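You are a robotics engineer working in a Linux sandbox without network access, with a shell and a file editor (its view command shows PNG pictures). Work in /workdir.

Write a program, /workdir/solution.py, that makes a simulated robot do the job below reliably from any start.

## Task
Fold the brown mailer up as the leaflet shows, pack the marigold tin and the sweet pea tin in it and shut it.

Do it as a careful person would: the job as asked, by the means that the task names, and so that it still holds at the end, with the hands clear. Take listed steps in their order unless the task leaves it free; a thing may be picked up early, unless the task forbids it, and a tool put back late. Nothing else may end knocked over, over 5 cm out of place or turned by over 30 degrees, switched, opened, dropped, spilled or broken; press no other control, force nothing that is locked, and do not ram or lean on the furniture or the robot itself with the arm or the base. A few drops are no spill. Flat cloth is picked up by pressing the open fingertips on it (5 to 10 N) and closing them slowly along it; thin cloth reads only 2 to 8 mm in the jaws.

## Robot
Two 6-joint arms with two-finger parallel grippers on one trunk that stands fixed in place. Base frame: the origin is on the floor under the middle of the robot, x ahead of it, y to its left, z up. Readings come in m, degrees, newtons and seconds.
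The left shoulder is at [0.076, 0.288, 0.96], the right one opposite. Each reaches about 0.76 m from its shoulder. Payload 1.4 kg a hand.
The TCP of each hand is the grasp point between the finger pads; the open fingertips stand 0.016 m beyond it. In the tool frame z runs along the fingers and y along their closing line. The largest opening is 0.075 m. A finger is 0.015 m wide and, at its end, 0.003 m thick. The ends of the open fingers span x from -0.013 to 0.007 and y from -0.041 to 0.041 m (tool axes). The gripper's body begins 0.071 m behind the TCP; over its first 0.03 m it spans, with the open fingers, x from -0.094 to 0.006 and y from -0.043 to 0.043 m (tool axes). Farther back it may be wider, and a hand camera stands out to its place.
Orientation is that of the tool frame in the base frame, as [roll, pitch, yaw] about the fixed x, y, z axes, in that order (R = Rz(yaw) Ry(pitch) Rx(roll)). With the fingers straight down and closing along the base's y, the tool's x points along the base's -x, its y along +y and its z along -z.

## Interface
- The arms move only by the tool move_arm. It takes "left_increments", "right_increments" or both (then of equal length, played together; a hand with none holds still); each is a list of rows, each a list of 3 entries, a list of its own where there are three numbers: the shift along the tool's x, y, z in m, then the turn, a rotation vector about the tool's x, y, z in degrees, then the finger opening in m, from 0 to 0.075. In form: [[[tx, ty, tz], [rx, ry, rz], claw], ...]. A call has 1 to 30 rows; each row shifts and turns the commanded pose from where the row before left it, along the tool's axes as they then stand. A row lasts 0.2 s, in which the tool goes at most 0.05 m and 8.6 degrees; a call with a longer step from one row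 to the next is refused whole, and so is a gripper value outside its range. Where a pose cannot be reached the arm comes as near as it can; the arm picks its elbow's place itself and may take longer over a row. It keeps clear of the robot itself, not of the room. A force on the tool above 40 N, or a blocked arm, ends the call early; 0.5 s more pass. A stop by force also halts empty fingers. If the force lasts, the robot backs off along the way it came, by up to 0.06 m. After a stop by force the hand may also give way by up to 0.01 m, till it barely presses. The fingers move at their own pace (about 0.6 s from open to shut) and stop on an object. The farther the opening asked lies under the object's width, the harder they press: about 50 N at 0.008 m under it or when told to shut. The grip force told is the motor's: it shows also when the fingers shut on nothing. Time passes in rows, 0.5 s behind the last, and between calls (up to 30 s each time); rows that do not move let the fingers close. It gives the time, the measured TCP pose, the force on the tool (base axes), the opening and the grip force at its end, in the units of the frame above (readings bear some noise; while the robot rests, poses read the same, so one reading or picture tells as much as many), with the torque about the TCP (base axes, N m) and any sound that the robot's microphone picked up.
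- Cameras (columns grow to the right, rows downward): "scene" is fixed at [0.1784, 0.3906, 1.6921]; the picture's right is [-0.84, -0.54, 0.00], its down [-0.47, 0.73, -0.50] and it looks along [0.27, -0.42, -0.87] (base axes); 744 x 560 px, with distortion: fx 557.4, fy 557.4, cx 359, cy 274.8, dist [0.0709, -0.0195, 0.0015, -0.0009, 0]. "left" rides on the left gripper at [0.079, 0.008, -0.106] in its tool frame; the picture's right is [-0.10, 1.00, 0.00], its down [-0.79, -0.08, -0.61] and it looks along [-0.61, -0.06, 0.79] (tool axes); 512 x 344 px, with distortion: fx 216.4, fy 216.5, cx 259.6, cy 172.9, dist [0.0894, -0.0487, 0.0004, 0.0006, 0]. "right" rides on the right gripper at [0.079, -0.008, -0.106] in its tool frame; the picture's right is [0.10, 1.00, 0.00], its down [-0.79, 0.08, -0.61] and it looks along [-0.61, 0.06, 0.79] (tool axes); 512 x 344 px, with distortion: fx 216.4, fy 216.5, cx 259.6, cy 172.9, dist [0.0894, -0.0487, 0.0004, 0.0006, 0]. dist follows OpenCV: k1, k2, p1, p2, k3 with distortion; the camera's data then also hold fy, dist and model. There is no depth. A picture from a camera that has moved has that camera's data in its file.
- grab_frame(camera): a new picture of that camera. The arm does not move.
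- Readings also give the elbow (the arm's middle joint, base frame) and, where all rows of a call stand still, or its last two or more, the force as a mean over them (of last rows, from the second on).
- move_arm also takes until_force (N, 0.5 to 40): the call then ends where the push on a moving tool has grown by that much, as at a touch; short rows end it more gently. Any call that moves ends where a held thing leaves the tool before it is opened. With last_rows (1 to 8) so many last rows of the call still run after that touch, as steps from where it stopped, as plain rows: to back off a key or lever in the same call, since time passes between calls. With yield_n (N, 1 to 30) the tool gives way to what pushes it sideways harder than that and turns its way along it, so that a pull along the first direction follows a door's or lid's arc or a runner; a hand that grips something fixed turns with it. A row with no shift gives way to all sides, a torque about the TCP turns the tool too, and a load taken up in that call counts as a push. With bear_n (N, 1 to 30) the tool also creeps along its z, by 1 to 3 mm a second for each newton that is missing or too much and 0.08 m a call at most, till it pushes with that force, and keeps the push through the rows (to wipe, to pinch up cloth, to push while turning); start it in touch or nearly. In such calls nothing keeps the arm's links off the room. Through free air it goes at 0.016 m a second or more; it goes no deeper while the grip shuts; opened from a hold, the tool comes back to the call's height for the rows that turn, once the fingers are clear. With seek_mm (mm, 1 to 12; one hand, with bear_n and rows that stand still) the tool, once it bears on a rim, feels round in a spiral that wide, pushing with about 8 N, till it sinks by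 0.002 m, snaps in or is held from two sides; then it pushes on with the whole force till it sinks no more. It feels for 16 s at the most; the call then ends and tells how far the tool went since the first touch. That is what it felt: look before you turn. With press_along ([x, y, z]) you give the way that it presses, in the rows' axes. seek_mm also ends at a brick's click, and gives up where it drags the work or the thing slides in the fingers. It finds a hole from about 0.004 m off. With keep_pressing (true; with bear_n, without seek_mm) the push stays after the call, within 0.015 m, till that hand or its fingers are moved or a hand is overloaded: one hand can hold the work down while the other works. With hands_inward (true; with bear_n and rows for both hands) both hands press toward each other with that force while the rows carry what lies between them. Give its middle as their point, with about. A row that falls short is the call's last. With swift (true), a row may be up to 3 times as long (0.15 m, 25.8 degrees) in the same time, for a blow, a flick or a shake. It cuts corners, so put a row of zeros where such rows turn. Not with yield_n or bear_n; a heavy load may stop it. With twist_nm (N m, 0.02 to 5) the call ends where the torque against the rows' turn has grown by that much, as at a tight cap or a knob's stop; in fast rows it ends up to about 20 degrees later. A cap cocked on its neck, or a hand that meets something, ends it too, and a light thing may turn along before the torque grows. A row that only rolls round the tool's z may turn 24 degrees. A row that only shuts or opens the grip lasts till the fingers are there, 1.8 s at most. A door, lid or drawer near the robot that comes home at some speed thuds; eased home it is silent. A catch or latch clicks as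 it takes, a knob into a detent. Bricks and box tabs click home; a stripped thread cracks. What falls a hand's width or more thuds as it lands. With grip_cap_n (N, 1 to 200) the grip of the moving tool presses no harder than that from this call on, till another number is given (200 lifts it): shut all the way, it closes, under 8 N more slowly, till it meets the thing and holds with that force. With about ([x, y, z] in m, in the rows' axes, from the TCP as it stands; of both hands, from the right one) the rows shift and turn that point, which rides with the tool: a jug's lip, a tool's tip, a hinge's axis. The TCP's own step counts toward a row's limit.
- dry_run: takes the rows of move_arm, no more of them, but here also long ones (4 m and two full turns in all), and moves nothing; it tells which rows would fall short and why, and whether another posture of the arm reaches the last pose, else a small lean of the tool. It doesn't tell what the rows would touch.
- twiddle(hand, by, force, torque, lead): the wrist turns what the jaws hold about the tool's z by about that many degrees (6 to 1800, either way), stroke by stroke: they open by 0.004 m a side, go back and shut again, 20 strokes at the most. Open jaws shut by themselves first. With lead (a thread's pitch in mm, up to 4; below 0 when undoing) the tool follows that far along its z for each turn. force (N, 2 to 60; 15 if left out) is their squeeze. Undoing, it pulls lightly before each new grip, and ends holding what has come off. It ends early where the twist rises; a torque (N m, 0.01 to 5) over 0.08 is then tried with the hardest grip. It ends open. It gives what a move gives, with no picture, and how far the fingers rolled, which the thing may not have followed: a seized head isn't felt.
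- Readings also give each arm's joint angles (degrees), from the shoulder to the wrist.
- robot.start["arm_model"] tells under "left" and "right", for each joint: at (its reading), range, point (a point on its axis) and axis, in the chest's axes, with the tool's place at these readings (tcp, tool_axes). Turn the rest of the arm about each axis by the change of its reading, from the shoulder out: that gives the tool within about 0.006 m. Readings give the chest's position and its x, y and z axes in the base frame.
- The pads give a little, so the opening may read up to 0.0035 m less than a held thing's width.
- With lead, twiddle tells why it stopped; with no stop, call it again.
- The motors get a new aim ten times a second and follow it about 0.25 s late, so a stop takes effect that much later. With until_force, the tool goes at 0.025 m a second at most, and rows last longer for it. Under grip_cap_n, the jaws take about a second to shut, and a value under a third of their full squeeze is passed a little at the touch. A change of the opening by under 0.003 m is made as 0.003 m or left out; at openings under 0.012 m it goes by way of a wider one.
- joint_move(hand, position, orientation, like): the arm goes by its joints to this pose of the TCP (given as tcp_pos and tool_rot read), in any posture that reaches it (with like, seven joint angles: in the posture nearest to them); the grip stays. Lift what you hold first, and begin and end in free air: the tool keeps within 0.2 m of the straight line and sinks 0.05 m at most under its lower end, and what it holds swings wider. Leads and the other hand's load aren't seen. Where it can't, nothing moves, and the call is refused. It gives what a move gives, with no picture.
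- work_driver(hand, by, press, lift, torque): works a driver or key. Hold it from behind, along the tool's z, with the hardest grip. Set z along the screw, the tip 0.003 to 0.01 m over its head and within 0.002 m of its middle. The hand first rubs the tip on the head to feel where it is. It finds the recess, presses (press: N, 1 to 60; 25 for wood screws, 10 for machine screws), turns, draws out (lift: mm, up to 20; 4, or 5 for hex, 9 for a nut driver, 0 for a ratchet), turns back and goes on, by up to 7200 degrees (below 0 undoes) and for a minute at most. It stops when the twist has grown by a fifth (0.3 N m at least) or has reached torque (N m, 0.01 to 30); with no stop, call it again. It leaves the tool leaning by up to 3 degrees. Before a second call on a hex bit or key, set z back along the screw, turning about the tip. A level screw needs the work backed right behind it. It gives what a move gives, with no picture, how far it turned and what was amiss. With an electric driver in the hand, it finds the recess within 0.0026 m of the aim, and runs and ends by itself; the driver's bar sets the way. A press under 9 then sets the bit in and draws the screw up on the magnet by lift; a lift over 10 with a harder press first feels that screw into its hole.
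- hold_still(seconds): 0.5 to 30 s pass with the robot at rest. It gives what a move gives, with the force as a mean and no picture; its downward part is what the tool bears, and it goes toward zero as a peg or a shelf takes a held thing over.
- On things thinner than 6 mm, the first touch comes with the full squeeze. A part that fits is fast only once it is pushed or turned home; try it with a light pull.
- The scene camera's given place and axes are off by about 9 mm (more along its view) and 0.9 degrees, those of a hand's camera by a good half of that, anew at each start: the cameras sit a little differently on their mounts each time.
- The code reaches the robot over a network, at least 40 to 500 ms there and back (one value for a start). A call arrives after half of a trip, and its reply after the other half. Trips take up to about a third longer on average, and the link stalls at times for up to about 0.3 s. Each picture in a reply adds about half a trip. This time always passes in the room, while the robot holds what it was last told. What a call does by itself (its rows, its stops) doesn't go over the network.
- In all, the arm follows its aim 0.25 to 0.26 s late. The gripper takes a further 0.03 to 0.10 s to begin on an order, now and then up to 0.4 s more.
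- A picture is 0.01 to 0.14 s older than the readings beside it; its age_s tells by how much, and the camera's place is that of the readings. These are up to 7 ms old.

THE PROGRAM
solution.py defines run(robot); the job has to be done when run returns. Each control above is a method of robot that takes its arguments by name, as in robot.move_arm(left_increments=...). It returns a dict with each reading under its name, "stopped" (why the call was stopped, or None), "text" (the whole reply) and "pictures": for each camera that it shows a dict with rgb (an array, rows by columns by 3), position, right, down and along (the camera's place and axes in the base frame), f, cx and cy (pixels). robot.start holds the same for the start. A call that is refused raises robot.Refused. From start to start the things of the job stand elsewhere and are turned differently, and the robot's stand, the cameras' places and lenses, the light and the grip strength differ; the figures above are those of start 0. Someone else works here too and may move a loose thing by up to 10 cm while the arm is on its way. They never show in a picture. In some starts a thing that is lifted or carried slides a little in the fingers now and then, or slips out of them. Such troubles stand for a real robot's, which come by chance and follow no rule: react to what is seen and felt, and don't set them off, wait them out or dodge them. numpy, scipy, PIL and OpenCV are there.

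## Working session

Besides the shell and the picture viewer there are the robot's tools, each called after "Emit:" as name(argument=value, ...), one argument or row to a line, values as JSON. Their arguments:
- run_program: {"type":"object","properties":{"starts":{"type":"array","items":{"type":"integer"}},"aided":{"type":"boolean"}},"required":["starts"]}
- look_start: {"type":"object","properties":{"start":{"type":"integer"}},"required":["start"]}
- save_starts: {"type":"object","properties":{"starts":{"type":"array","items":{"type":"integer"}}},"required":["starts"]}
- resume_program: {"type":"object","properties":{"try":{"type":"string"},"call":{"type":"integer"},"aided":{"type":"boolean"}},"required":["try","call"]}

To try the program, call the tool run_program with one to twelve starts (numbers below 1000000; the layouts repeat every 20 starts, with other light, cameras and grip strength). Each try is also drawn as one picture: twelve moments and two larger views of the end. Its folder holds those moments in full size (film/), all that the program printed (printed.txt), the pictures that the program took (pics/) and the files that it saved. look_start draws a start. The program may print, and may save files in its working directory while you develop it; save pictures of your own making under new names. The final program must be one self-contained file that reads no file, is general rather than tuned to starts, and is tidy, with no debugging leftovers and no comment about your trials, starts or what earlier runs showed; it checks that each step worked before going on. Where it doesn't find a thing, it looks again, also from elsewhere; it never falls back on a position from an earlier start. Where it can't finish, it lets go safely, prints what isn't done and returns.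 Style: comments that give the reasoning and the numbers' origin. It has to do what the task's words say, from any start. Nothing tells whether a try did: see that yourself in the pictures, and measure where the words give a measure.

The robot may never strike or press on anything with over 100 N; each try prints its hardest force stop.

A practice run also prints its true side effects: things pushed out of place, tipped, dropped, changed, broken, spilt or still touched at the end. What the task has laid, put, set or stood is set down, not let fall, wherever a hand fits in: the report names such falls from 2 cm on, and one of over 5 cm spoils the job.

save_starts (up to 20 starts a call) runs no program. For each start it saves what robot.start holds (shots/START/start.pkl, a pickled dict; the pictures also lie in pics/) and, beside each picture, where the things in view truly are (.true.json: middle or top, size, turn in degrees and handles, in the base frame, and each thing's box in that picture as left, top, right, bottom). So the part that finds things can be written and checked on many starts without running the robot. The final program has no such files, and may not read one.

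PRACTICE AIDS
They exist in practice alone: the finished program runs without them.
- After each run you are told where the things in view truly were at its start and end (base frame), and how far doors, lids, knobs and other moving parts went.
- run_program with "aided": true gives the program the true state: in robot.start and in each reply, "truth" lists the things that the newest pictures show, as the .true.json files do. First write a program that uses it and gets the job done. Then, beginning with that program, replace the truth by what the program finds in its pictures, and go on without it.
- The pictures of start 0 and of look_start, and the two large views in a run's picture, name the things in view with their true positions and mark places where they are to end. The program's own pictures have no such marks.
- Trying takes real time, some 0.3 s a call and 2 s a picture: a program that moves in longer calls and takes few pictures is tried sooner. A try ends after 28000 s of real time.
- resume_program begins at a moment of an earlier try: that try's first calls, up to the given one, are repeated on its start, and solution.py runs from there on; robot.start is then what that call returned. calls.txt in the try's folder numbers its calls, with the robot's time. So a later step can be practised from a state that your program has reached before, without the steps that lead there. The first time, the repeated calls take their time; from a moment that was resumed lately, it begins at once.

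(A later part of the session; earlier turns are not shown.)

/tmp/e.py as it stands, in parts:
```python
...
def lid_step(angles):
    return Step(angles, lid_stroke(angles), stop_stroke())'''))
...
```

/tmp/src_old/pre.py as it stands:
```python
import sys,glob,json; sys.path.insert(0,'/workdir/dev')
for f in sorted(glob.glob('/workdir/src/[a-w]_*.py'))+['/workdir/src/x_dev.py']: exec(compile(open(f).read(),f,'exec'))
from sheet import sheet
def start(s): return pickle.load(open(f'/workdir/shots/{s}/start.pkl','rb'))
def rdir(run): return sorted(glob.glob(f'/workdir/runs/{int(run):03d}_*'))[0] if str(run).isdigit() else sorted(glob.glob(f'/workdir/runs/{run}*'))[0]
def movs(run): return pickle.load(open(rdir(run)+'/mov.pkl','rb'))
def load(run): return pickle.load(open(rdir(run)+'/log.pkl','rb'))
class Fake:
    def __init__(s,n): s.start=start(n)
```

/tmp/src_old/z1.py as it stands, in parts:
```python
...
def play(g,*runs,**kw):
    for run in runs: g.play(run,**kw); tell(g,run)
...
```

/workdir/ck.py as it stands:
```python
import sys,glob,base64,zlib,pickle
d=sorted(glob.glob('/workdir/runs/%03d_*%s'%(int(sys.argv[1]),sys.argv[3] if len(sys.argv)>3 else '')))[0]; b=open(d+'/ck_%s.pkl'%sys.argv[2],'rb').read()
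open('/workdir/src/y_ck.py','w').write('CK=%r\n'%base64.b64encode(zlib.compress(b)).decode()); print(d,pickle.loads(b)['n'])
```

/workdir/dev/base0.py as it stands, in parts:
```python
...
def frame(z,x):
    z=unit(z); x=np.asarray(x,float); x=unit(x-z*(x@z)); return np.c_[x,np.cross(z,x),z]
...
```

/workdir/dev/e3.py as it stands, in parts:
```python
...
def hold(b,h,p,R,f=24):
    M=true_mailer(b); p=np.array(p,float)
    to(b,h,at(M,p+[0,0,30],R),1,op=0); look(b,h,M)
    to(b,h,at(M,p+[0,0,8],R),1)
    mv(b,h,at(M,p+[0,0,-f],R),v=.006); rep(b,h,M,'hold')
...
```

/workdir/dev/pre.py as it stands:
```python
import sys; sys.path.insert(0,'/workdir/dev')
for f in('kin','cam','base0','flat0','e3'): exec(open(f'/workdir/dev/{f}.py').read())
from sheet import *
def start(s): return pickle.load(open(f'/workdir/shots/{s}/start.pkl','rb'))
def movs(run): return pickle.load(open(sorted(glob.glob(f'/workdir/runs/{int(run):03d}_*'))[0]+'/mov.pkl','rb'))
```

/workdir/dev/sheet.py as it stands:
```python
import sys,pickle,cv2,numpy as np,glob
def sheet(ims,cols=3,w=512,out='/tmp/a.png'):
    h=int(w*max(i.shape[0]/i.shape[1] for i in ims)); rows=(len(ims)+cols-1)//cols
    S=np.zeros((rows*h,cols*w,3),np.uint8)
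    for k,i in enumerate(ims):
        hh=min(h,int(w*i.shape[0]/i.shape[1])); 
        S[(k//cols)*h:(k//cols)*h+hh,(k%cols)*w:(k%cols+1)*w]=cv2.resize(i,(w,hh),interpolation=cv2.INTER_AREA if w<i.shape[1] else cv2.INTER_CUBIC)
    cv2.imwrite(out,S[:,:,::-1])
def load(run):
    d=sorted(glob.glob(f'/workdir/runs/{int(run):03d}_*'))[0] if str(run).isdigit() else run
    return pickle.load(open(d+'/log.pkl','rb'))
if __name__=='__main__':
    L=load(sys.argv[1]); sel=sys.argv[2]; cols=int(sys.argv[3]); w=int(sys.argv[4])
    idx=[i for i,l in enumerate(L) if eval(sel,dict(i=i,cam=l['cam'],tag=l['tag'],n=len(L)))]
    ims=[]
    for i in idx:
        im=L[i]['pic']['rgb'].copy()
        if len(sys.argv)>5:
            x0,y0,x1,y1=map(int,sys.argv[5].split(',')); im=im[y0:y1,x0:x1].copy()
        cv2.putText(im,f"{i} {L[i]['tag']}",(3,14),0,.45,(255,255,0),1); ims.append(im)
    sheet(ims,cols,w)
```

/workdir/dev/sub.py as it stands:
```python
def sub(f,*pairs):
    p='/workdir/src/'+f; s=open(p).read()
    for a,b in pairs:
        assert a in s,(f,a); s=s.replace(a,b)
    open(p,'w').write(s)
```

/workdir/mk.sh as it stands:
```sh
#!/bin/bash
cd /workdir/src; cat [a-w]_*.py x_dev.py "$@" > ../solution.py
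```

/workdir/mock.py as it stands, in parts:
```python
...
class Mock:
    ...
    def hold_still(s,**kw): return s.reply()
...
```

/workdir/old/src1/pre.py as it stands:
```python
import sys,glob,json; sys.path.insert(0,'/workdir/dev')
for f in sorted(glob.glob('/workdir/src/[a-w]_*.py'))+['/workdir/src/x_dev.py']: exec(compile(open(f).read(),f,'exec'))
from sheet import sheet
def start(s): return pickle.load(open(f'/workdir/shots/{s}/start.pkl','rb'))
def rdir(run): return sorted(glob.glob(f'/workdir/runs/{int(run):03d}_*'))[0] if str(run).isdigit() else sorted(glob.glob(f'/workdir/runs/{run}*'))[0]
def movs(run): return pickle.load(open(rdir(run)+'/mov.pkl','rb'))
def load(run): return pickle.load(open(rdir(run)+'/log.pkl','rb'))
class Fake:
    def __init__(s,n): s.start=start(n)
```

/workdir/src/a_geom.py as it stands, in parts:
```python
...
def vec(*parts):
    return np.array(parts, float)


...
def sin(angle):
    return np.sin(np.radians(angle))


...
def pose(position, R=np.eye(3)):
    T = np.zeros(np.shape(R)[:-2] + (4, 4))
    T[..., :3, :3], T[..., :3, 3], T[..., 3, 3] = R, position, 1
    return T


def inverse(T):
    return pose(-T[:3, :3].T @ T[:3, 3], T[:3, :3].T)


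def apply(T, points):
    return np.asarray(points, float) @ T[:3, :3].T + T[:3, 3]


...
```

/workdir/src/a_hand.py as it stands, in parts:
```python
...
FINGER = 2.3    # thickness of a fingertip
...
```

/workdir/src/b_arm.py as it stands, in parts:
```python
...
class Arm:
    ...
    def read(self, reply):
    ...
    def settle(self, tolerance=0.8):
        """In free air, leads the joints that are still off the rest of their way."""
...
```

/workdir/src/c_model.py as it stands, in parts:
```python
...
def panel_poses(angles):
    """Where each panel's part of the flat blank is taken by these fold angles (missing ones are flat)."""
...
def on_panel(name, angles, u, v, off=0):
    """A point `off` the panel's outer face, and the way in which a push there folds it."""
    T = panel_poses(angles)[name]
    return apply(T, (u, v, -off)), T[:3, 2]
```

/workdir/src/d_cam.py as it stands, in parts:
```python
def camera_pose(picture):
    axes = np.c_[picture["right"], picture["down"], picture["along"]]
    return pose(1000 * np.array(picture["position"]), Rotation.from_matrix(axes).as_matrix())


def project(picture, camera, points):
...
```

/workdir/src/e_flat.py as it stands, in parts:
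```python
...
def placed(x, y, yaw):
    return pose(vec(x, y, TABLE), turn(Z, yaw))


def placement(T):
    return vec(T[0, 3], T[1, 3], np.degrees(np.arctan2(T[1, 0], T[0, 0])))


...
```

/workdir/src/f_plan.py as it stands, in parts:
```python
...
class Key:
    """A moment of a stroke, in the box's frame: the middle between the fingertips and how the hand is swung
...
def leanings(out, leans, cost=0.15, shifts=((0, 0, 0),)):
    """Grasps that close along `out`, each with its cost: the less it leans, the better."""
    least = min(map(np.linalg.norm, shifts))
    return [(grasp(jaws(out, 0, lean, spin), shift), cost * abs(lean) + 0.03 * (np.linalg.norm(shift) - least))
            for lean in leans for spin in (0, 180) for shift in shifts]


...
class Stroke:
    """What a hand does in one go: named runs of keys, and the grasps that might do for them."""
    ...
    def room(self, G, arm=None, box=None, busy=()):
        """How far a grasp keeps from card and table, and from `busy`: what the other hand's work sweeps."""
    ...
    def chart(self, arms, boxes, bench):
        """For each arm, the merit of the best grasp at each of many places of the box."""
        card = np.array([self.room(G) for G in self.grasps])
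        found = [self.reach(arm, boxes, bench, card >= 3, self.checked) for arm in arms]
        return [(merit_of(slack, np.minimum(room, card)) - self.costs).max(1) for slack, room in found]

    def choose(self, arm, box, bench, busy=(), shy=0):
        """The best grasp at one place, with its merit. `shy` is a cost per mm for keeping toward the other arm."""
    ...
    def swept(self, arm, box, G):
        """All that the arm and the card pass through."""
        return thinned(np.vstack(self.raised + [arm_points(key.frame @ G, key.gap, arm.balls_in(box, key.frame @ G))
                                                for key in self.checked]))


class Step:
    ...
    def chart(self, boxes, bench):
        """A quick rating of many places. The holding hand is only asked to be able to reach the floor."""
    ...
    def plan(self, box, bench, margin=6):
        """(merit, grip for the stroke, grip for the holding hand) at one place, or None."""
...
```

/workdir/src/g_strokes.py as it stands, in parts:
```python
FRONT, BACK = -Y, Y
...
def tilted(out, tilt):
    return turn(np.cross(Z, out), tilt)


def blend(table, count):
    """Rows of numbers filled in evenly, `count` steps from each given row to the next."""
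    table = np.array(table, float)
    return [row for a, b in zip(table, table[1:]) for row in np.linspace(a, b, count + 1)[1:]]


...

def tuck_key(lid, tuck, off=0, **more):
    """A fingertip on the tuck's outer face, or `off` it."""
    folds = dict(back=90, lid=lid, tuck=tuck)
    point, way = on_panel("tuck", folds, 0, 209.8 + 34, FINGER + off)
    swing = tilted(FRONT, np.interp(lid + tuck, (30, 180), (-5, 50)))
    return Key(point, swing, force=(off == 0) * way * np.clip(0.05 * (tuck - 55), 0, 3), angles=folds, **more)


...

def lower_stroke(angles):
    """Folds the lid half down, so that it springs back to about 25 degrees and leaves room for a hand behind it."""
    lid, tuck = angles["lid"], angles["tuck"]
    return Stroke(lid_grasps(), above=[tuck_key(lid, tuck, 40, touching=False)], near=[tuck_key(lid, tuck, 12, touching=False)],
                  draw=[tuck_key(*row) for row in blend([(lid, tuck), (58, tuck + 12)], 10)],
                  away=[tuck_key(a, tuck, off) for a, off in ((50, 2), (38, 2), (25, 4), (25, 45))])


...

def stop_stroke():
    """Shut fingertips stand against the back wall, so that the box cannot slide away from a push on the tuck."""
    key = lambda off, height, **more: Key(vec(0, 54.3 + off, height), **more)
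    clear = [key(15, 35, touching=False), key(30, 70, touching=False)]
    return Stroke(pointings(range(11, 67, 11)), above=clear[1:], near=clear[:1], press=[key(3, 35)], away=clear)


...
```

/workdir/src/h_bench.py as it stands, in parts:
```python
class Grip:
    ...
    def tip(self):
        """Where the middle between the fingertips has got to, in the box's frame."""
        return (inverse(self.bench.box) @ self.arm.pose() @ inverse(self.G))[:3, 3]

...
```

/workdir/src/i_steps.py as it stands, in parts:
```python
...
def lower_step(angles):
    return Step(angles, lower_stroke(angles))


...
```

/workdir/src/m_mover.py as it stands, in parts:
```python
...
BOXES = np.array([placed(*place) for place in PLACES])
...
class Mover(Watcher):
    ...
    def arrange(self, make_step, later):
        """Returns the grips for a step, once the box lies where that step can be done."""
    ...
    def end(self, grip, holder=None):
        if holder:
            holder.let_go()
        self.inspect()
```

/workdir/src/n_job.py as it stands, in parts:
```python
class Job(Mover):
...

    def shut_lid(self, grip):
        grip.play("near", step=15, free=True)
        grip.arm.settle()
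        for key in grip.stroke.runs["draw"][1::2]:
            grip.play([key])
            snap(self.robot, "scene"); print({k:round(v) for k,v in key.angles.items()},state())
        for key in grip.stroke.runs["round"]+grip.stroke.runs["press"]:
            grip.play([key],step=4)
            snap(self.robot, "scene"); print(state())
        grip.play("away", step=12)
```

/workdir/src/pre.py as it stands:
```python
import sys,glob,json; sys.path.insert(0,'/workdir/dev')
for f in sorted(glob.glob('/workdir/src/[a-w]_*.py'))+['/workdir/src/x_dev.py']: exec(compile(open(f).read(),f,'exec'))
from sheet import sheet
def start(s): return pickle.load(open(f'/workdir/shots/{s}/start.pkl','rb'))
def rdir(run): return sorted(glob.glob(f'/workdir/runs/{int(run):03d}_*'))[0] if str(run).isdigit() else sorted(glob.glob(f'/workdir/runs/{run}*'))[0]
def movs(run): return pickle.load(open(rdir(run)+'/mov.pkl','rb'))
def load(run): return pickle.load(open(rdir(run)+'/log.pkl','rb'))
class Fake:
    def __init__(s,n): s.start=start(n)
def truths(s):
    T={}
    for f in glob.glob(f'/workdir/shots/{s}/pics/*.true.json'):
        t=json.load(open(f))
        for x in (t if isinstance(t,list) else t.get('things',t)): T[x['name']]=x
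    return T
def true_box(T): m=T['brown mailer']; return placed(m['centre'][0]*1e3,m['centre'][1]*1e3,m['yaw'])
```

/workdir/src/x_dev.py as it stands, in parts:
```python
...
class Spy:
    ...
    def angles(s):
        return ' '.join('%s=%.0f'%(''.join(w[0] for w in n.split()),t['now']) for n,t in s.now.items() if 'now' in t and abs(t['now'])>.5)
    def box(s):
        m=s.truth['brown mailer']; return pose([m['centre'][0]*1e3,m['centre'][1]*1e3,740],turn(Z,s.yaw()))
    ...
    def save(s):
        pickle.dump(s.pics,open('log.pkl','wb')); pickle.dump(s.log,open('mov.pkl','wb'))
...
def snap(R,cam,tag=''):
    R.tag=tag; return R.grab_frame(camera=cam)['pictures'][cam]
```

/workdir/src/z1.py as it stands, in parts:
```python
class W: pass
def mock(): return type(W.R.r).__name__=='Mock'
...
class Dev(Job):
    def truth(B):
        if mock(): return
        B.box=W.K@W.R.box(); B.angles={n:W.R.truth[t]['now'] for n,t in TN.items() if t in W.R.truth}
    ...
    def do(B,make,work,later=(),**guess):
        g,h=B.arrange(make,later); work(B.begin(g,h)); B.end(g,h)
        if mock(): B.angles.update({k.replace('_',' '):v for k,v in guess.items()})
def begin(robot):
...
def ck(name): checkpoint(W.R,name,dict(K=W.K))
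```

```bash
cd /workdir; cat > /tmp/q.py <<'E'
exec(open('/workdir/mockpre.txt').read())
for n in('marigold tin','sweet pea tin'): B.things.pop(n)
B.angles.update(lid=25,tuck=50); st=lid_step(B.angles); ch=st.chart(BOXES,B); print(ch.max())
for x,y in((300,60),(350,120),(400,60),(400,150)):
    o=[]; t=time.time()
    for w in range(-180,180,30):
        b=placed(x,y,w); pl=st.plan(b,B); o.append('%d:%s/%.0f'%(w,'%.0f'%pl[0] if pl else '--',st.chart(b[None],B)[0]))
    print(x,y,*o,'%.0fs'%(time.time()-t))
E
python3 /tmp/q.py
```

```text
11.5
300 60 -180:11/-99 -150:--/-99 -120:--/-99 -90:--/-99 -60:--/-99 -30:--/-99 0:11/-99 30:--/-99 60:--/-99 90:-2/9 120:--/-99 150:--/-99 2s
350 120 -180:11/10 -150:11/10 -120:2/3 -90:--/-99 -60:9/10 -30:9/10 0:11/11 30:10/10 60:10/10 90:--/-99 120:10/9 150:12/10 4s
400 60 -180:12/11 -150:11/11 -120:10/10 -90:--/11 -60:11/11 -30:11/12 0:11/11 30:11/11 60:10/10 90:--/-99 120:10/9 150:12/11 5s
400 150 -180:12/8 -150:11/8 -120:10/6 -90:--/9 -60:9/9 -30:--/8 0:10/10 30:10/10 60:9/10 90:--/-99 120:9/6 150:11/7 4s
```

```bash
cd /workdir/src; cat > t3.py <<'E'
def run(robot):
    R,B,L,Rt=begin(robot)
    try:
        for n in('marigold tin','sweet pea tin'): B.things.pop(n)
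        B.arrange(lambda:lid_step({**B.angles,'lid':25}),[])
        B.do(lambda:lower_step(B.angles),B.lower_lid,lid=25); ck('lowered')
        B.do(lambda:lid_step(B.angles),B.shut_lid); ck('shut')
    finally: R.save()
E
cd ..;  ./mk.sh y_ck.py z1.py t3.py; time python3 mock.py | tail -3 | cut -c1-700
```

```text
mock ok ['left up [-0.0, -0.0, 1.0] x [-1.0, -0.0, 0.0] at [ 25. -54.   2.]', 'box [375.  60. -60.] ', 'left up [-0.34, -0.0, 0.94] x [-0.9, -0.0, -0.3] at [-1.  0.  4.]', 'box [375.  60. -60.] ', 'CK lowered 520', 'left up [-0.49, 0.49, 0.72] x [0.5, -0.5, 0.7] at [-1.  1.  5.]', 'right up [0.5, -0.0, 0.87] x [0.9, 0.0, -0.5] at [0. 0. 3.]', "{'back': 90, 'lid': 36, 'tuck': 56} ", "{'back': 90, 'lid': 47, 'tuck': 62} ", "{'back': 90, 'lid': 48, 'tuck': 74} ", "{'back': 90, 'lid': 50, 'tuck': 85} ", "{'back': 90, 'lid': 50, 'tuck': 98} ", "{'back': 90, 'lid': 51, 'tuck': 112} ", "{'back': 90, 'lid': 60, 'tuck': 112} ", "{'back': 90, 'lid': 70, 'tuck': 112} ", 'box [375.  60. -60.] ', 'CK shu
real	0m6.501s
user	0m8.605s
sys	0m0.184s
```

Emit:
resume_program(
  try="065_start17",
  call=497,
  aided=true,
)

```text
start 17: the program ran to its end; ended at 1215 s after 72 calls; force stops 0; side effects: none; picture: runs/068_start17/film.png
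truly, at the start (base frame, m): brown mailer middle [0.356, 0.076, 0.741], turned -77.0 degrees; marigold tin middle [0.4, -0.254, 0.764], turned -82.0 degrees; brown mailer inside top [0.36, 0.076, 0.742], turned -77.0 degrees; sweet pea tin middle [0.49, -0.235, 0.764], turned -74.0 degrees; brown mailer front wall middle [0.279, 0.058, 0.741], turned to 0.0 degrees (shut 90.0, open 0.0); brown mailer left front ear middle [0.256, 0.162, 0.741], turned to -0.0 degrees (shut 90.0, open 0.0); brown mailer left outer wall middle [0.331, 0.185, 0.741], turned to -0.0 degrees (shut 90.0, open 0.0); brown mailer left wall top middle [0.324, 0.212, 0.741], turned to 0.0 degrees (shut 90.0, open 0.0); brown mailer back wall middle [0.434, 0.094, 0.741], turned to -0.0 degrees (shut 90.0, open 0.0); brown mailer left back ear middle [0.408, 0.197, 0.741], turned to 0.0 degrees (shut 90.0, open 0.0); brown mailer right front ear middle [0.304, -0.046, 0.741], turned to -0.0 degrees (shut 90.0, open 0.0); brown mailer right outer wall middle [0.381, -0.034, 0.741], turned to -0.0 degrees (shut 90.0, open 0.0); brown mailer left inner wall middle [0.318, 0.239, 0.741], turned to 0.0 degrees (shut 90.0, open 0.0); seed tin board middle [0.445, -0.244, 0.745], turned -78.0 degrees; brown mailer right wall top middle [0.388, -0.061, 0.741], turned to 0.0 degrees (shut 90.0, open 0.0); brown mailer right back ear middle [0.456, -0.011, 0.741], turned to 0.0 degrees (shut 90.0, open 0.0)
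truly, at the end (base frame, m): brown mailer middle [0.371, 0.074, 0.741], turned -58.0 degrees; marigold tin middle [0.351, 0.101, 0.755], turned -67.0 degrees; seed tin board middle [0.445, -0.244, 0.745], turned -78.0 degrees; brown mailer left lid wing middle [0.343, 0.144, 0.834], turned to 98.7 degrees (shut 90.0, open 0.0); brown mailer left wall top middle [0.327, 0.145, 0.793], turned to 88.2 degrees (shut 90.0, open 0.0); brown mailer left outer wall middle [0.326, 0.147, 0.767], turned to 89.5 degrees (shut 90.0, open 0.0)
truly, parts that move: brown mailer front wall turns from 90 (shut) to 0 (open) degrees: 0 at the start, 0 to 91.5 on the way, 90.7 at the end; brown mailer left front ear turns from 90 (shut) to 0 (open) degrees: -0 at the start, -0 to 89.5 on the way, 89.5 at the end; brown mailer left outer wall turns from 90 (shut) to 0 (open) degrees: -0 at the start, -0 to 89.5 on the way, 89.5 at the end; brown mailer left wall top turns from 90 (shut) to 0 (open) degrees: 0 at the start, 0 to 88.4 on the way, 88.2 at the end; brown mailer back wall turns from 90 (shut) to 0 (open) degrees: -0 at the start, -0 to 91.5 on the way, 90.6 at the end; brown mailer left back ear turns from 90 (shut) to 0 (open) degrees: 0 at the start, 0 to 0 on the way, 0 at the end; brown mailer right front ear turns from 90 (shut) to 0 (open) degrees: -0 at the start, -0 to 89.5 on the way, 89.5 at the end; brown mailer right outer wall turns from 90 (shut) to 0 (open) degrees: -0 at the start, -0 to 89.5 on the way, 89.5 at the end
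left up [-0.0, -0.0, 1.0] x [-1.0, -0.0, 0.0] at [ 25. -54.   2.]
501 . lag [0. 1. 2.] g28.3/0 F [-3. -3.  2.]   
503 slide lag [-1.  2.  1.] g1.4/23 F [-4. -0.  0.]  [65. 10. 16.] 
504 . lag [-1.  3.  1.] g29.5/0 F [-3. -1.  1.]  [65. 10. 16.] 
box [373.7  60.1 -60.3] 
left up [-0.34, -0.0, 0.94] x [-0.9, -0.0, -0.3] at [-1.  0.  4.]
515 draw lag [-2. -1. -0.] g0.0/40 F [0. 0. 3.] b=92 l=53 t=69  
box [373.7  60.1 -60.3] 
CK lowered 520
left up [-0.27, 0.47, 0.84] x [0.4, -0.7, 0.5] at [-1.  1.  5.]
524 press lag [1. 0. 1.] g0.0/41 F [ 2.  4. -2.] l=26 t=49  
right up [0.34, -0.0, 0.94] x [-0.9, -0.0, 0.3] at [0. 0. 2.]
533 . lag [-1.  1. -1.] g0.0/36 F [-0.  5. -0.] l=35 t=58  
{'back': 90, 'lid': 37, 'tuck': 56} 
535 . lag [-0.  0. -1.] g0.0/36 F [0. 3. 0.] l=46 t=63  
{'back': 90, 'lid': 48, 'tuck': 62} 
537 . lag [-0.  1.  1.] g0.0/36 F [ 1. -0.  3.] l=48 t=74  
{'back': 90, 'lid': 50, 'tuck': 74} 
539 . lag [-1.  1.  2.] g0.0/36 F [0. 2. 2.] l=51 t=84  
{'back': 90, 'lid': 51, 'tuck': 85} 
541 . lag [-2. -1.  1.] g0.0/36 F [ 0. -0.  3.] t=98  
{'back': 90, 'lid': 52, 'tuck': 98} 
543 . lag [-4. -9. -3.] g0.0/36 F [-0. -0.  2.] l=26 t=57  
{'back': 90, 'lid': 52, 'tuck': 112} t=55
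545 . lag [ -5. -11.  -7.] g0.0/36 F [-0.  1.  3.]   
{'back': 90, 'lid': 61, 'tuck': 112} 
547 . lag [ -6. -13.  -9.] g0.0/36 F [0. 0. 4.]   
{'back': 90, 'lid': 70, 'tuck': 112} 
549 . lag [-1.  1.  3.] g0.0/36 F [0. 2. 1.]   

551 . lag [2. 3. 2.] g0.0/36 F [-1. -1. -4.]   

553 . lag [3. 5. 3.] g0.0/36 F [ 1. -6.  1.] l=23 t=64  

555 . lag [2. 2. 0.] g0.0/36 F [-0. -0.  2.] l=25 t=76  

557 . lag [-2. 14. 15.] g0.0/36 F [-1. -0.  1.] l=33 t=79  

559 . lag [-1. 13.  5.] g0.0/36 F [ 2. -4. 11.] f=92 t=82  

562 . lag [-2.  2. -2.] g0.0/41 F [-3. -4.  1.] l=27 t=55  
box [372.7  60.2 -60.3] 
CK shut 569
```

```bash
cd /workdir; cat > /tmp/q.py <<'E'
exec(open('/workdir/src/pre.py').read())
P=load(68); ims=[]
for p in P:
    if p['cam']=='scene' and 536<=p['n']<=546:
        c=project(p['pic'],camera_pose(p['pic']),vec(374,60,820)).astype(int); ims.append(cv2.resize(p['pic']['rgb'][c[1]-80:c[1]+80,c[0]-80:c[0]+80],None,fx=3,fy=3,interpolation=cv2.INTER_CUBIC))
        t=p['truth']; M=placed(t['brown mailer']['centre'][0]*1e3,t['brown mailer']['centre'][1]*1e3,t['brown mailer']['yaw']); K=pickle.load(open(rdir(68)+'/ck_shut.pkl','rb'))['obj']['K']
        A=dict(back=t['back wall']['now'],lid=t['lid']['now'],tuck=t['tuck flap']['now']); tp=apply(inverse(K@M)@p['arms']['right']['T'],16*Z)
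        print(p['n'],A,tp,apply(inverse(panel_poses(A)['tuck']),tp)-vec(0,209.8,0))
cv2.imwrite('/tmp/a.png',np.vstack([np.hstack(ims[k:k+3]) for k in(0,3)])[...,::-1])
E
python3 /tmp/q.py
```

```text
536 {'back': 91.0, 'lid': 45.9, 'tuck': 63.1} [  0.1 -58.8 116. ] [ 0.1 35.7 -3.7]
538 {'back': 91.0, 'lid': 48.1, 'tuck': 73.8} [  0.3 -58.1 104.7] [ 0.3 35.6 -2.8]
540 {'back': 91.0, 'lid': 50.6, 'tuck': 84.0} [  1.2 -55.8  94.7] [ 1.2 34.9 -2.2]
542 {'back': 91.0, 'lid': 50.4, 'tuck': 98.5} [  1.7 -49.1  89.3] [ 1.7 34.8 -2.3]
544 {'back': 90.9, 'lid': 26.5, 'tuck': 54.9} [  3.3 -34.8  89. ] [ 3.3 31.5 61.9]
546 {'back': 90.9, 'lid': 26.5, 'tuck': 54.8} [  4.5 -36.1  77.6] [ 4.5 31.1 73.5]
```

View /tmp/a.png

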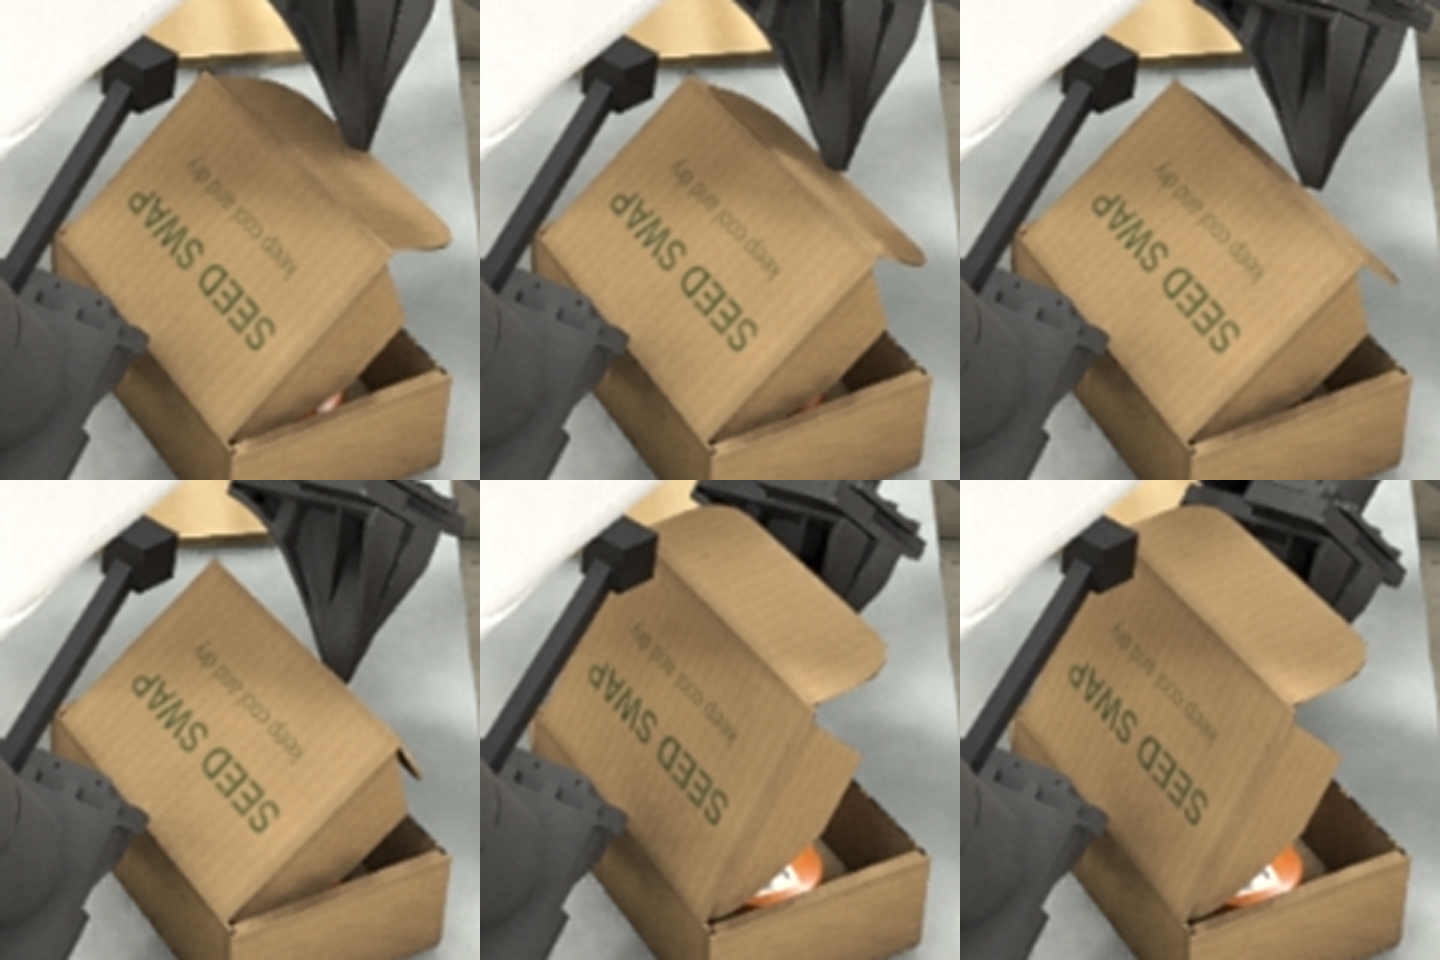

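```bash
cd /workdir/src; cat > t3.py <<'E'
def run(robot):
    R,B,L,Rt=begin(robot); W.loud=False
    try:
        for n in('marigold tin','sweet pea tin'): B.things.pop(n)
        g,h=B.arrange(lambda:lid_step(B.angles),[]); B.begin(g,h); g.play('near',step=15,free=True); g.arm.settle(); g.play(g.stroke.runs['draw'][:9]); ck('bent')
        for l,t in[(52,t) for t in(95,98,101,103,105,107,109)]+[(56,108),(60,108),(64,108),(68,108)]:
            g.play([tuck_key(l,t)]); snap(R,'scene'); snap(R,g.arm.hand); T=R.truth
            A=dict(back=T['back wall']['now'],lid=T['lid']['now'],tuck=T['tuck flap']['now']); tp=apply(inverse(B.box)@g.arm.pose(),16*Z)
            print(R.n,l,t,list(A.values()),T['left lid wing']['now'],T['right lid wing']['now'],apply(inverse(panel_poses(A)['tuck']),tp)-vec(0,209.8,0),placement(inverse(B.box)@W.K@R.box()))
            if A['lid']<40 and not mock(): break
    finally: R.save()
E
cd ..; python3 ck.py 68 lowered; ./mk.sh y_ck.py z1.py t3.py; time python3 mock.py | tail -3 | cut -c1-300
```

```text
/workdir/runs/068_start17 520
mock ok ['left up [-0.27, 0.47, 0.84] x [0.4, -0.7, 0.5] at [-1.  1.  5.]', 'right up [0.34, -0.0, 0.94] x [-0.9, -0.0, 0.3] at [0. 0. 2.]', 'CK bent 529']
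real	0m2.013s
user	0m2.624s
sys	0m0.112s
```

Emit:
resume_program(
  try="068_start17",
  call=520,
  aided=true,
)

```text
start 17: the program ran to its end; ended at 1180 s after 37 calls; force stops 0; side effects: wj mailer back is still touched; picture: runs/069_start17/film.png
truly, at the start (base frame, m): brown mailer middle [0.356, 0.076, 0.741], turned -77.0 degrees; marigold tin middle [0.4, -0.254, 0.764], turned -82.0 degrees; brown mailer inside top [0.36, 0.076, 0.742], turned -77.0 degrees; sweet pea tin middle [0.49, -0.235, 0.764], turned -74.0 degrees; brown mailer front wall middle [0.279, 0.058, 0.741], turned to 0.0 degrees (shut 90.0, open 0.0); brown mailer left front ear middle [0.256, 0.162, 0.741], turned to -0.0 degrees (shut 90.0, open 0.0); brown mailer left outer wall middle [0.331, 0.185, 0.741], turned to -0.0 degrees (shut 90.0, open 0.0); brown mailer left wall top middle [0.324, 0.212, 0.741], turned to 0.0 degrees (shut 90.0, open 0.0); brown mailer back wall middle [0.434, 0.094, 0.741], turned to -0.0 degrees (shut 90.0, open 0.0); brown mailer left back ear middle [0.408, 0.197, 0.741], turned to 0.0 degrees (shut 90.0, open 0.0); brown mailer right front ear middle [0.304, -0.046, 0.741], turned to -0.0 degrees (shut 90.0, open 0.0); brown mailer right outer wall middle [0.381, -0.034, 0.741], turned to -0.0 degrees (shut 90.0, open 0.0); brown mailer left inner wall middle [0.318, 0.239, 0.741], turned to 0.0 degrees (shut 90.0, open 0.0); seed tin board middle [0.445, -0.244, 0.745], turned -78.0 degrees; brown mailer right wall top middle [0.388, -0.061, 0.741], turned to 0.0 degrees (shut 90.0, open 0.0); brown mailer right back ear middle [0.456, -0.011, 0.741], turned to 0.0 degrees (shut 90.0, open 0.0)
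truly, at the end (base frame, m): brown mailer middle [0.372, 0.074, 0.741], turned -58.0 degrees; marigold tin middle [0.351, 0.101, 0.755], turned -67.0 degrees; brown mailer inside top [0.375, 0.076, 0.742], turned -58.0 degrees; sweet pea tin middle [0.391, 0.039, 0.755], turned -58.0 degrees; brown mailer back wall middle [0.417, 0.102, 0.767], turned to 90.9 degrees (shut 90.0, open 0.0); brown mailer tuck flap middle [0.356, 0.064, 0.885], turned to 64.1 degrees (shut 90.0, open 0.0); brown mailer lid middle [0.396, 0.089, 0.839], turned to 26.7 degrees (shut 90.0, open 0.0); brown mailer front wall middle [0.326, 0.046, 0.767], turned to 89.9 degrees (shut 90.0, open 0.0); brown mailer right lid wing middle [0.42, 0.016, 0.832], turned to 96.3 degrees (shut 90.0, open 0.0); brown mailer right wall top middle [0.416, 0.003, 0.793], turned to 87.5 degrees (shut 90.0, open 0.0); brown mailer left lid wing middle [0.341, 0.143, 0.832], turned to 98.7 degrees (shut 90.0, open 0.0); brown mailer left inner wall middle [0.329, 0.143, 0.768], turned to 91.6 degrees (shut 90.0, open 0.0); brown mailer left wall top middle [0.327, 0.145, 0.793], turned to 88.3 degrees (shut 90.0, open 0.0); brown mailer left outer wall middle [0.326, 0.147, 0.767], turned to 89.5 degrees (shut 90.0, open 0.0); brown mailer right inner wall middle [0.414, 0.005, 0.768], turned to 92.4 degrees (shut 90.0, open 0.0); brown mailer right outer wall middle [0.417, 0.001, 0.767], turned to 89.5 degrees (shut 90.0, open 0.0)
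truly, parts that move: brown mailer front wall turns from 90 (shut) to 0 (open) degrees: 0 at the start, 0 to 89.9 on the way, 89.9 at the end; brown mailer left front ear turns from 90 (shut) to 0 (open) degrees: -0 at the start, -0 to -0 on the way, -0 at the end; brown mailer left outer wall turns from 90 (shut) to 0 (open) degrees: -0 at the start, -0 to 89.5 on the way, 89.5 at the end; brown mailer left wall top turns from 90 (shut) to 0 (open) degrees: 0 at the start, 0 to 88.4 on the way, 88.3 at the end; brown mailer back wall turns from 90 (shut) to 0 (open) degrees: -0 at the start, -0 to 91.5 on the way, 90.9 at the end; brown mailer left back ear turns from 90 (shut) to 0 (open) degrees: 0 at the start, 0 to 0 on the way, 0 at the end; brown mailer right front ear turns from 90 (shut) to 0 (open) degrees: -0 at the start, -0 to -0 on the way, -0 at the end; brown mailer right outer wall turns from 90 (shut) to 0 (open) degrees: -0 at the start, -0 to 89.5 on the way, 89.5 at the end
left up [-0.27, 0.47, 0.84] x [0.4, -0.7, 0.5] at [-1.  1.  5.]
right up [0.34, -0.0, 0.94] x [-0.9, -0.0, 0.3] at [0. 0. 2.]
CK bent 533
536 52 95 [91.0, 50.5, 93.1] 98.8 96.3 [ 1.1 35.  -1.8] [-0.  0.  0.]
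539 52 98 [91.0, 50.2, 97.6] 98.8 96.3 [ 2.  35.  -1.7] [-0.  0.  0.]
542 52 101 [91.0, 49.7, 101.4] 98.8 96.3 [ 2.2 34.8 -1.1] [-0.  0.  0.]
545 52 103 [91.0, 49.0, 103.0] 98.8 96.3 [ 2.6 34.6 -1.2] [0.5 0.8 0. ]
548 52 105 [91.0, 48.7, 105.9] 98.8 96.3 [ 1.9 34.5 -1.2] [0.5 0.8 0. ]
551 52 107 [91.0, 45.4, 109.2] 98.8 96.3 [ 1.4 38.  -1.3] [0.5 0.8 0. ]
554 52 109 [91.0, 43.8, 111.3] 98.7 96.3 [ 1.8 41.2 -1.5] [0.5 0.8 0. ]
557 56 108 [90.9, 26.7, 64.1] 98.7 96.3 [ 3.4 45.5 61.5] [0.5 0.8 0. ]
```

```bash
cd /workdir/src; cat > /tmp/e.py <<'E'
exec(open('/workdir/dev/sub.py').read())
s=open('g_strokes.py').read()
i=s.index('def tuck_key'); j=s.index('def stop_stroke')
s=s[:i]+'''def tuck_key(lid, tuck, spare=6, off=0, **more):
    """The front finger on the tuck's outer face, or `off` it; the hand so tilted that the other is `spare` over the lid."""
    folds, gap, radius = dict(back=90, lid=lid, tuck=tuck), 38, 31
    point, way = on_panel("tuck", folds, 0, 209.8 + radius, 1 + off)
    swing = tilted(FRONT, np.degrees(np.arcsin((radius * sin(tuck) + spare) / gap)) + lid - 90)
    force = (off == 0) * way * np.clip(0.045 * (tuck - 55), 0, 2.3)
    return Key(point + swing @ BACK * gap / 2, swing, gap, force, folds, **more)


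def lid_runs(lid, tuck):
    return dict(grasps=leanings(FRONT, range(-40, 41, 10), 0.1), above=[tuck_key(lid, tuck, off=40, touching=False)],
                near=[tuck_key(lid, tuck, off=12, touching=False)])


def lower_stroke(angles):
    """Folds the lid half down, so that it springs back to about 25 degrees and leaves room for a hand behind it."""
    def key(lid, tuck, off=0, **more):
        point = on_panel("tuck", dict(back=90, lid=lid, tuck=tuck), 0, 209.8 + 34, FINGER + off)[0]
        return Key(point, tilted(FRONT, 0.3 * (lid + tuck) - 14), angles=dict(lid=lid, tuck=tuck), **more)

    lid, tuck = angles["lid"], angles["tuck"]
    return Stroke(leanings(FRONT, range(-40, 41, 10), 0.1), above=[key(lid, tuck, 40, touching=False)],
                  near=[key(lid, tuck, 12, touching=False)], draw=[key(*row) for row in blend([(lid, tuck), (58, tuck + 12)], 10)],
                  away=[key(a, tuck, off) for a, off in ((50, 2), (38, 2), (25, 4), (25, 45))])


def lid_stroke(angles):
    """The front one of two open fingers bends the tuck in while the other keeps the lid from rising; the tuck's edge
    clears the front wall from a bend of 102 degrees on. Once it is inside, the finger on top presses the lid home.

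    At first the lid has to give way faster than the tuck, or the fingertip would slip toward the crease.
    """
    def on_top(lid, tilt, gap, off=0, down=0, **more):
        folds, swing = dict(back=90, lid=lid, tuck=180 - lid), tilted(FRONT, tilt)
        return Key(on_panel("lid", folds, 0, 195, off)[0] + swing @ FRONT * gap / 2, swing, gap, -down * Z, folds, **more)

    lid, tuck = angles["lid"], angles["tuck"]
    low = min(lid + 22, 53)
    draw = blend([(lid, tuck, 6), (low, tuck + 13, 5), (low + 2, 85, 3), (low + 4, 109, 0), (69, 109, 0)], 4)
    return Stroke(leanings(FRONT, range(-40, 41, 10), 0.1), above=[tuck_key(lid, tuck, off=40, touching=False)],
                  near=[tuck_key(lid, tuck, off=12, touching=False)], draw=[tuck_key(*row) for row in draw],
                  press=[on_top(69, 14, 38, 0, 1), on_top(72, 8, 50, 0, 1), on_top(81, 8, 50, 0, 3), on_top(90, 8, 50, 0, 5)],
                  away=[on_top(90, 8, 50, off, touching=off < 50) for off in (0, 10, 60)])


'''+s[j:]
i=s.index('def lid_runs'); j=s.index('def lower_stroke'); s=s[:i]+s[j:]
open('g_strokes.py','w').write(s)
s=open('n_job.py').read()
s=s[:s.index('    def shut_lid')]+'''    def shut_lid(self, grip):
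        grip.play("near", step=15, free=True)
        grip.arm.settle()
        grip.play("draw", step=5)
        grip.play("press", step=4)
        grip.play("away", step=12)


'''
open('n_job.py','w').write(s)
E
python3 /tmp/e.py; cat > t3.py <<'E'
def run(robot):
    R,B,L,Rt=begin(robot); W.loud=False
    try:
        for n in('marigold tin','sweet pea tin'): B.things.pop(n)
        g,h=B.arrange(lambda:lid_step(B.angles),[]); B.begin(g,h); g.play('near',step=15,free=True); g.arm.settle(); D=g.stroke.runs['draw']
        for ks in [D[:4],D[4:8],D[8:10],D[10:12],D[12:14],D[14:]]+[[k] for k in g.stroke.runs['press']+g.stroke.runs['away'][1:]]:
            g.play(ks,step=5); snap(R,'scene'); snap(R,g.arm.hand); T=R.truth
            A=dict(back=T['back wall']['now'],lid=T['lid']['now'],tuck=T['tuck flap']['now'])
            print(R.n,np.round(list(ks[-1].angles.values())),list(A.values()),ks[-1].frame[:3,3]-g.tip(),'%.0f/%.0f'%(g.arm.gap,g.arm.grip),placement(inverse(B.box)@W.K@R.box()),g.arm.clicks)
        B.end(g,h); R.hold_still(seconds=10); snap(R,'scene'); print(R.truth['lid']['now']); ck('shut')
    finally: R.save()
E
cd ..; ./mk.sh y_ck.py z1.py t3.py; time python3 mock.py | tail -3 | cut -c1-300
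```

```text
[('run', "g,h=B.arrange(lambda:lid_step(B.angles),[]); B.begin(g,h); g.play('near',step=15,free=True); g.arm.settle(); D"), ('arrange', 'self.slide_toward(goal)')] Trouble('no hand can slide the box')
real	0m7.729s
user	0m8.275s
sys	0m0.099s
```

```bash
cd /workdir; cat > /tmp/q.py <<'E'
exec(open('/workdir/mockpre.txt').read())
for n in('marigold tin','sweet pea tin'): B.things.pop(n)
st=lid_step(B.angles); s=st.stroke
print([round(np.degrees(np.arcsin(-k.frame[1,2]))) for k in s.keys])
for k in(8,9,12,13): print(np.round(s.grasps[k][:3,0],1),s.room(s.grasps[k]),why(s,s.grasps[k],B.angles))
for a in(L,Rt):
    m,G=s.choose(a,B.box,B); print(m, G is not None and st.hold.choose(a.partner,B.box,B,[s.swept(a,B.box,G)])[0])
for x,y in((350,120),(400,60)):
    o=[]; t=time.time()
    for w in range(-180,180,30):
        b=placed(x,y,w); pl=st.plan(b,B); o.append('%d:%s/%.0f'%(w,'%.0f'%pl[0] if pl else '--',st.chart(b[None],B)[0]))
    print(x,y,*o,'%.0fs'%(time.time()-t))
E
python3 /tmp/q.py
```

```text
[-13, -13, -5, 3, 10, 17, 20, 22, 23, 23, 22, 20, 16, 13, 17, 21, 25, 29, 14, 8, 8, 8, 8, 8, 8]
[1. 0. 0.] 12 [(37, 'back'), (37, 'back'), (19, 'tuck'), (14, 'tuck'), (14, 'tuck'), (14, 'lid'), (13, 'lid'), (12, 'tuck'), (12, 'tuck'), (14, 'lid'), (16, 'lid'), (37, 'back')]
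[-1. -0.  0.] 12 [(37, 'back'), (37, 'back'), (19, 'tuck'), (14, 'lid'), (14, 'lid'), (13, 'lid'), (13, 'lid'), (12, 'tuck'), (12, 'tuck'), (14, 'lid'), (16, 'lid'), (37, 'back')]
[ 0.9  0.  -0.3] 12 [(37, 'back'), (37, 'back'), (17, 'tuck'), (15, 'tuck'), (13, 'tuck'), (13, 'lid'), (13, 'lid'), (14, 'lid'), (14, 'front'), (16, 'lid'), (15, 'lid'), (37, 'back')]
[-0.9 -0.   0.3] 12 [(37, 'back'), (37, 'back'), (16, 'lid'), (13, 'tuck'), (12, 'lid'), (13, 'lid'), (13, 'lid'), (12, 'tuck'), (12, 'tuck'), (14, 'lid'), (16, 'lid'), (37, 'back')]
10.0 -99.0
-99.0 False
350 120 -180:10/9 -150:6/5 -120:--/3 -90:7/8 -60:--/9 -30:--/10 0:--/10 30:8/8 60:9/9 90:2/7 120:7/10 150:11/10 5s
400 60 -180:9/8 -150:--/9 -120:--/9 -90:--/8 -60:--/9 -30:--/10 0:6/8 30:9/9 60:9/9 90:3/2 120:10/9 150:10/9 5s
```

```bash
cd /workdir/src; sed -i "s/^        g,h=B.arrange(lambda:lid_step(B.angles)/        B.arrange(lambda:lid_step({**B.angles,'lid':25}),[]); B.do(lambda:lower_step(B.angles),B.lower_lid,lid=25); ck('lowered')\n&/" t3.py; cd ..; python3 ck.py 65 packed; ./mk.sh y_ck.py z1.py t3.py; time python3 mock.py | tail -3 | cut -c1-500
```

```text
/workdir/runs/065_start17 497
mock ok ['left up [-0.0, -0.0, 1.0] x [-1.0, -0.0, 0.0] at [ 25. -54.   2.]', 'box [350.  60. -75.] ', 'left up [-0.5, -0.0, 0.87] x [-0.9, -0.0, -0.5] at [-1.  0.  4.]', 'box [350.  60. -75.] ', 'CK lowered 519', 'left up [-0.49, 0.49, 0.72] x [0.5, -0.5, 0.7] at [-1.  1.  5.]', 'right up [0.64, -0.0, 0.77] x [0.8, 0.0, -0.6] at [0. 0. 3.]', 'box [350.  60. -75.] ', '-23.4', 'CK shut 571']
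real	0m7.251s
user	0m9.060s
sys	0m0.144s
```

Emit:
resume_program(
  try="065_start17",
  call=497,
  aided=true,
)

```text
start 17: the program ran to its end; ended at 1220 s after 78 calls; force stops 0; side effects: none; picture: runs/070_start17/film.png
truly, at the start (base frame, m): brown mailer middle [0.356, 0.076, 0.741], turned -77.0 degrees; marigold tin middle [0.4, -0.254, 0.764], turned -82.0 degrees; brown mailer inside top [0.36, 0.076, 0.742], turned -77.0 degrees; sweet pea tin middle [0.49, -0.235, 0.764], turned -74.0 degrees; brown mailer front wall middle [0.279, 0.058, 0.741], turned to 0.0 degrees (shut 90.0, open 0.0); brown mailer left front ear middle [0.256, 0.162, 0.741], turned to -0.0 degrees (shut 90.0, open 0.0); brown mailer left outer wall middle [0.331, 0.185, 0.741], turned to -0.0 degrees (shut 90.0, open 0.0); brown mailer left wall top middle [0.324, 0.212, 0.741], turned to 0.0 degrees (shut 90.0, open 0.0); brown mailer back wall middle [0.434, 0.094, 0.741], turned to -0.0 degrees (shut 90.0, open 0.0); brown mailer left back ear middle [0.408, 0.197, 0.741], turned to 0.0 degrees (shut 90.0, open 0.0); brown mailer right front ear middle [0.304, -0.046, 0.741], turned to -0.0 degrees (shut 90.0, open 0.0); brown mailer right outer wall middle [0.381, -0.034, 0.741], turned to -0.0 degrees (shut 90.0, open 0.0); brown mailer left inner wall middle [0.318, 0.239, 0.741], turned to 0.0 degrees (shut 90.0, open 0.0); seed tin board middle [0.445, -0.244, 0.745], turned -78.0 degrees; brown mailer right wall top middle [0.388, -0.061, 0.741], turned to 0.0 degrees (shut 90.0, open 0.0); brown mailer right back ear middle [0.456, -0.011, 0.741], turned to 0.0 degrees (shut 90.0, open 0.0)
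truly, at the end (base frame, m): seed tin board middle [0.445, -0.244, 0.745], turned -78.0 degrees; brown mailer left wall top middle [0.325, 0.152, 0.793], turned to 88.3 degrees (shut 90.0, open 0.0); brown mailer left outer wall middle [0.324, 0.154, 0.767], turned to 89.5 degrees (shut 90.0, open 0.0)
truly, parts that move: brown mailer front wall turns from 90 (shut) to 0 (open) degrees: 0 at the start, 0 to 89.8 on the way, 89.5 at the end; brown mailer left front ear turns from 90 (shut) to 0 (open) degrees: -0 at the start, -0 to 89.5 on the way, 89.5 at the end; brown mailer left outer wall turns from 90 (shut) to 0 (open) degrees: -0 at the start, -0 to 89.5 on the way, 89.5 at the end; brown mailer left wall top turns from 90 (shut) to 0 (open) degrees: 0 at the start, 0 to 88.4 on the way, 88.3 at the end; brown mailer back wall turns from 90 (shut) to 0 (open) degrees: -0 at the start, -0 to 91.5 on the way, 90.8 at the end; brown mailer left back ear turns from 90 (shut) to 0 (open) degrees: 0 at the start, 0 to 0 on the way, 0 at the end; brown mailer right front ear turns from 90 (shut) to 0 (open) degrees: -0 at the start, -0 to 89.5 on the way, 89.5 at the end; brown mailer right outer wall turns from 90 (shut) to 0 (open) degrees: -0 at the start, -0 to 89.5 on the way, 89.5 at the end
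left up [-0.0, -0.0, 1.0] x [-1.0, -0.0, 0.0] at [ 25. -54.   2.]
box [350.7  59.1 -75.4] 
left up [-0.5, -0.0, 0.87] x [-0.9, -0.0, -0.5] at [-1.  0.  4.]
box [350.7  59.1 -75.4] 
CK lowered 519
left up [-0.49, 0.49, 0.72] x [0.5, -0.5, 0.7] at [-1.  1.  5.]
right up [0.64, -0.0, 0.77] x [0.8, 0.0, -0.6] at [0. 0. 3.]
533 [90. 48. 62.] [91.0, 45.3, 63.0] [ 0.9  1.1 -3.2] 38/1 [0. 0. 0.] 0
536 [90. 50. 85.] [91.0, 49.2, 82.1] [-0.2  2.4  0.7] 38/1 [0. 0. 0.] 0
539 [90. 50. 97.] [91.0, 54.3, 86.7] [-0.2  5.2  3. ] 38/1 [0. 0. 0.] 0
542 [ 90.  52. 109.] [90.7, 54.2, 95.2] [ 0.9  3.5 -2. ] 38/2 [-0.7  1.2 -0.5] 0
545 [ 90.  60. 109.] [90.7, 60.6, 105.1] [ 2.2 -1.9 -4.7] 38/1 [-0.7  1.2 -0.5] 0
548 [ 90.  69. 109.] [90.7, 69.3, 110.3] [ 1.9 -4.4 -3.3] 38/0 [-0.4  2.2 -0.5] 0
551 [ 90  69 111] [90.7, 70.2, 101.9] [0.6 1.7 1.4] 38/0 [-0.3 -1.  -1.1] 0
554 [ 90  72 108] [90.7, 72.0, 101.4] [ 1.9  1.4 -0.2] 50/0 [-0.3 -1.  -1.1] 0
557 [90 81 99] [90.8, 85.0, 94.1] [-1.7  5.4  5.6] 50/0 [-0.3 -1.  -1.1] 0
560 [90 90 90] [90.8, 91.5, 88.0] [-5.4  9.2  3.6] 50/0 [ 0.7 -1.2 -1.1] 0
563 [90 90 90] [90.8, 91.5, 88.0] [-2.1  4.3  3.3] 50/0 [ 0.7 -1.2 -1.1] 0
566 [90 90 90] [90.8, 91.5, 88.0] [-0.6  2.6  1.3] 50/0 [ 0.7 -1.2 -1.1] 0
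box [349.6  58.1 -76.4] 
91.5
CK shut 575
```

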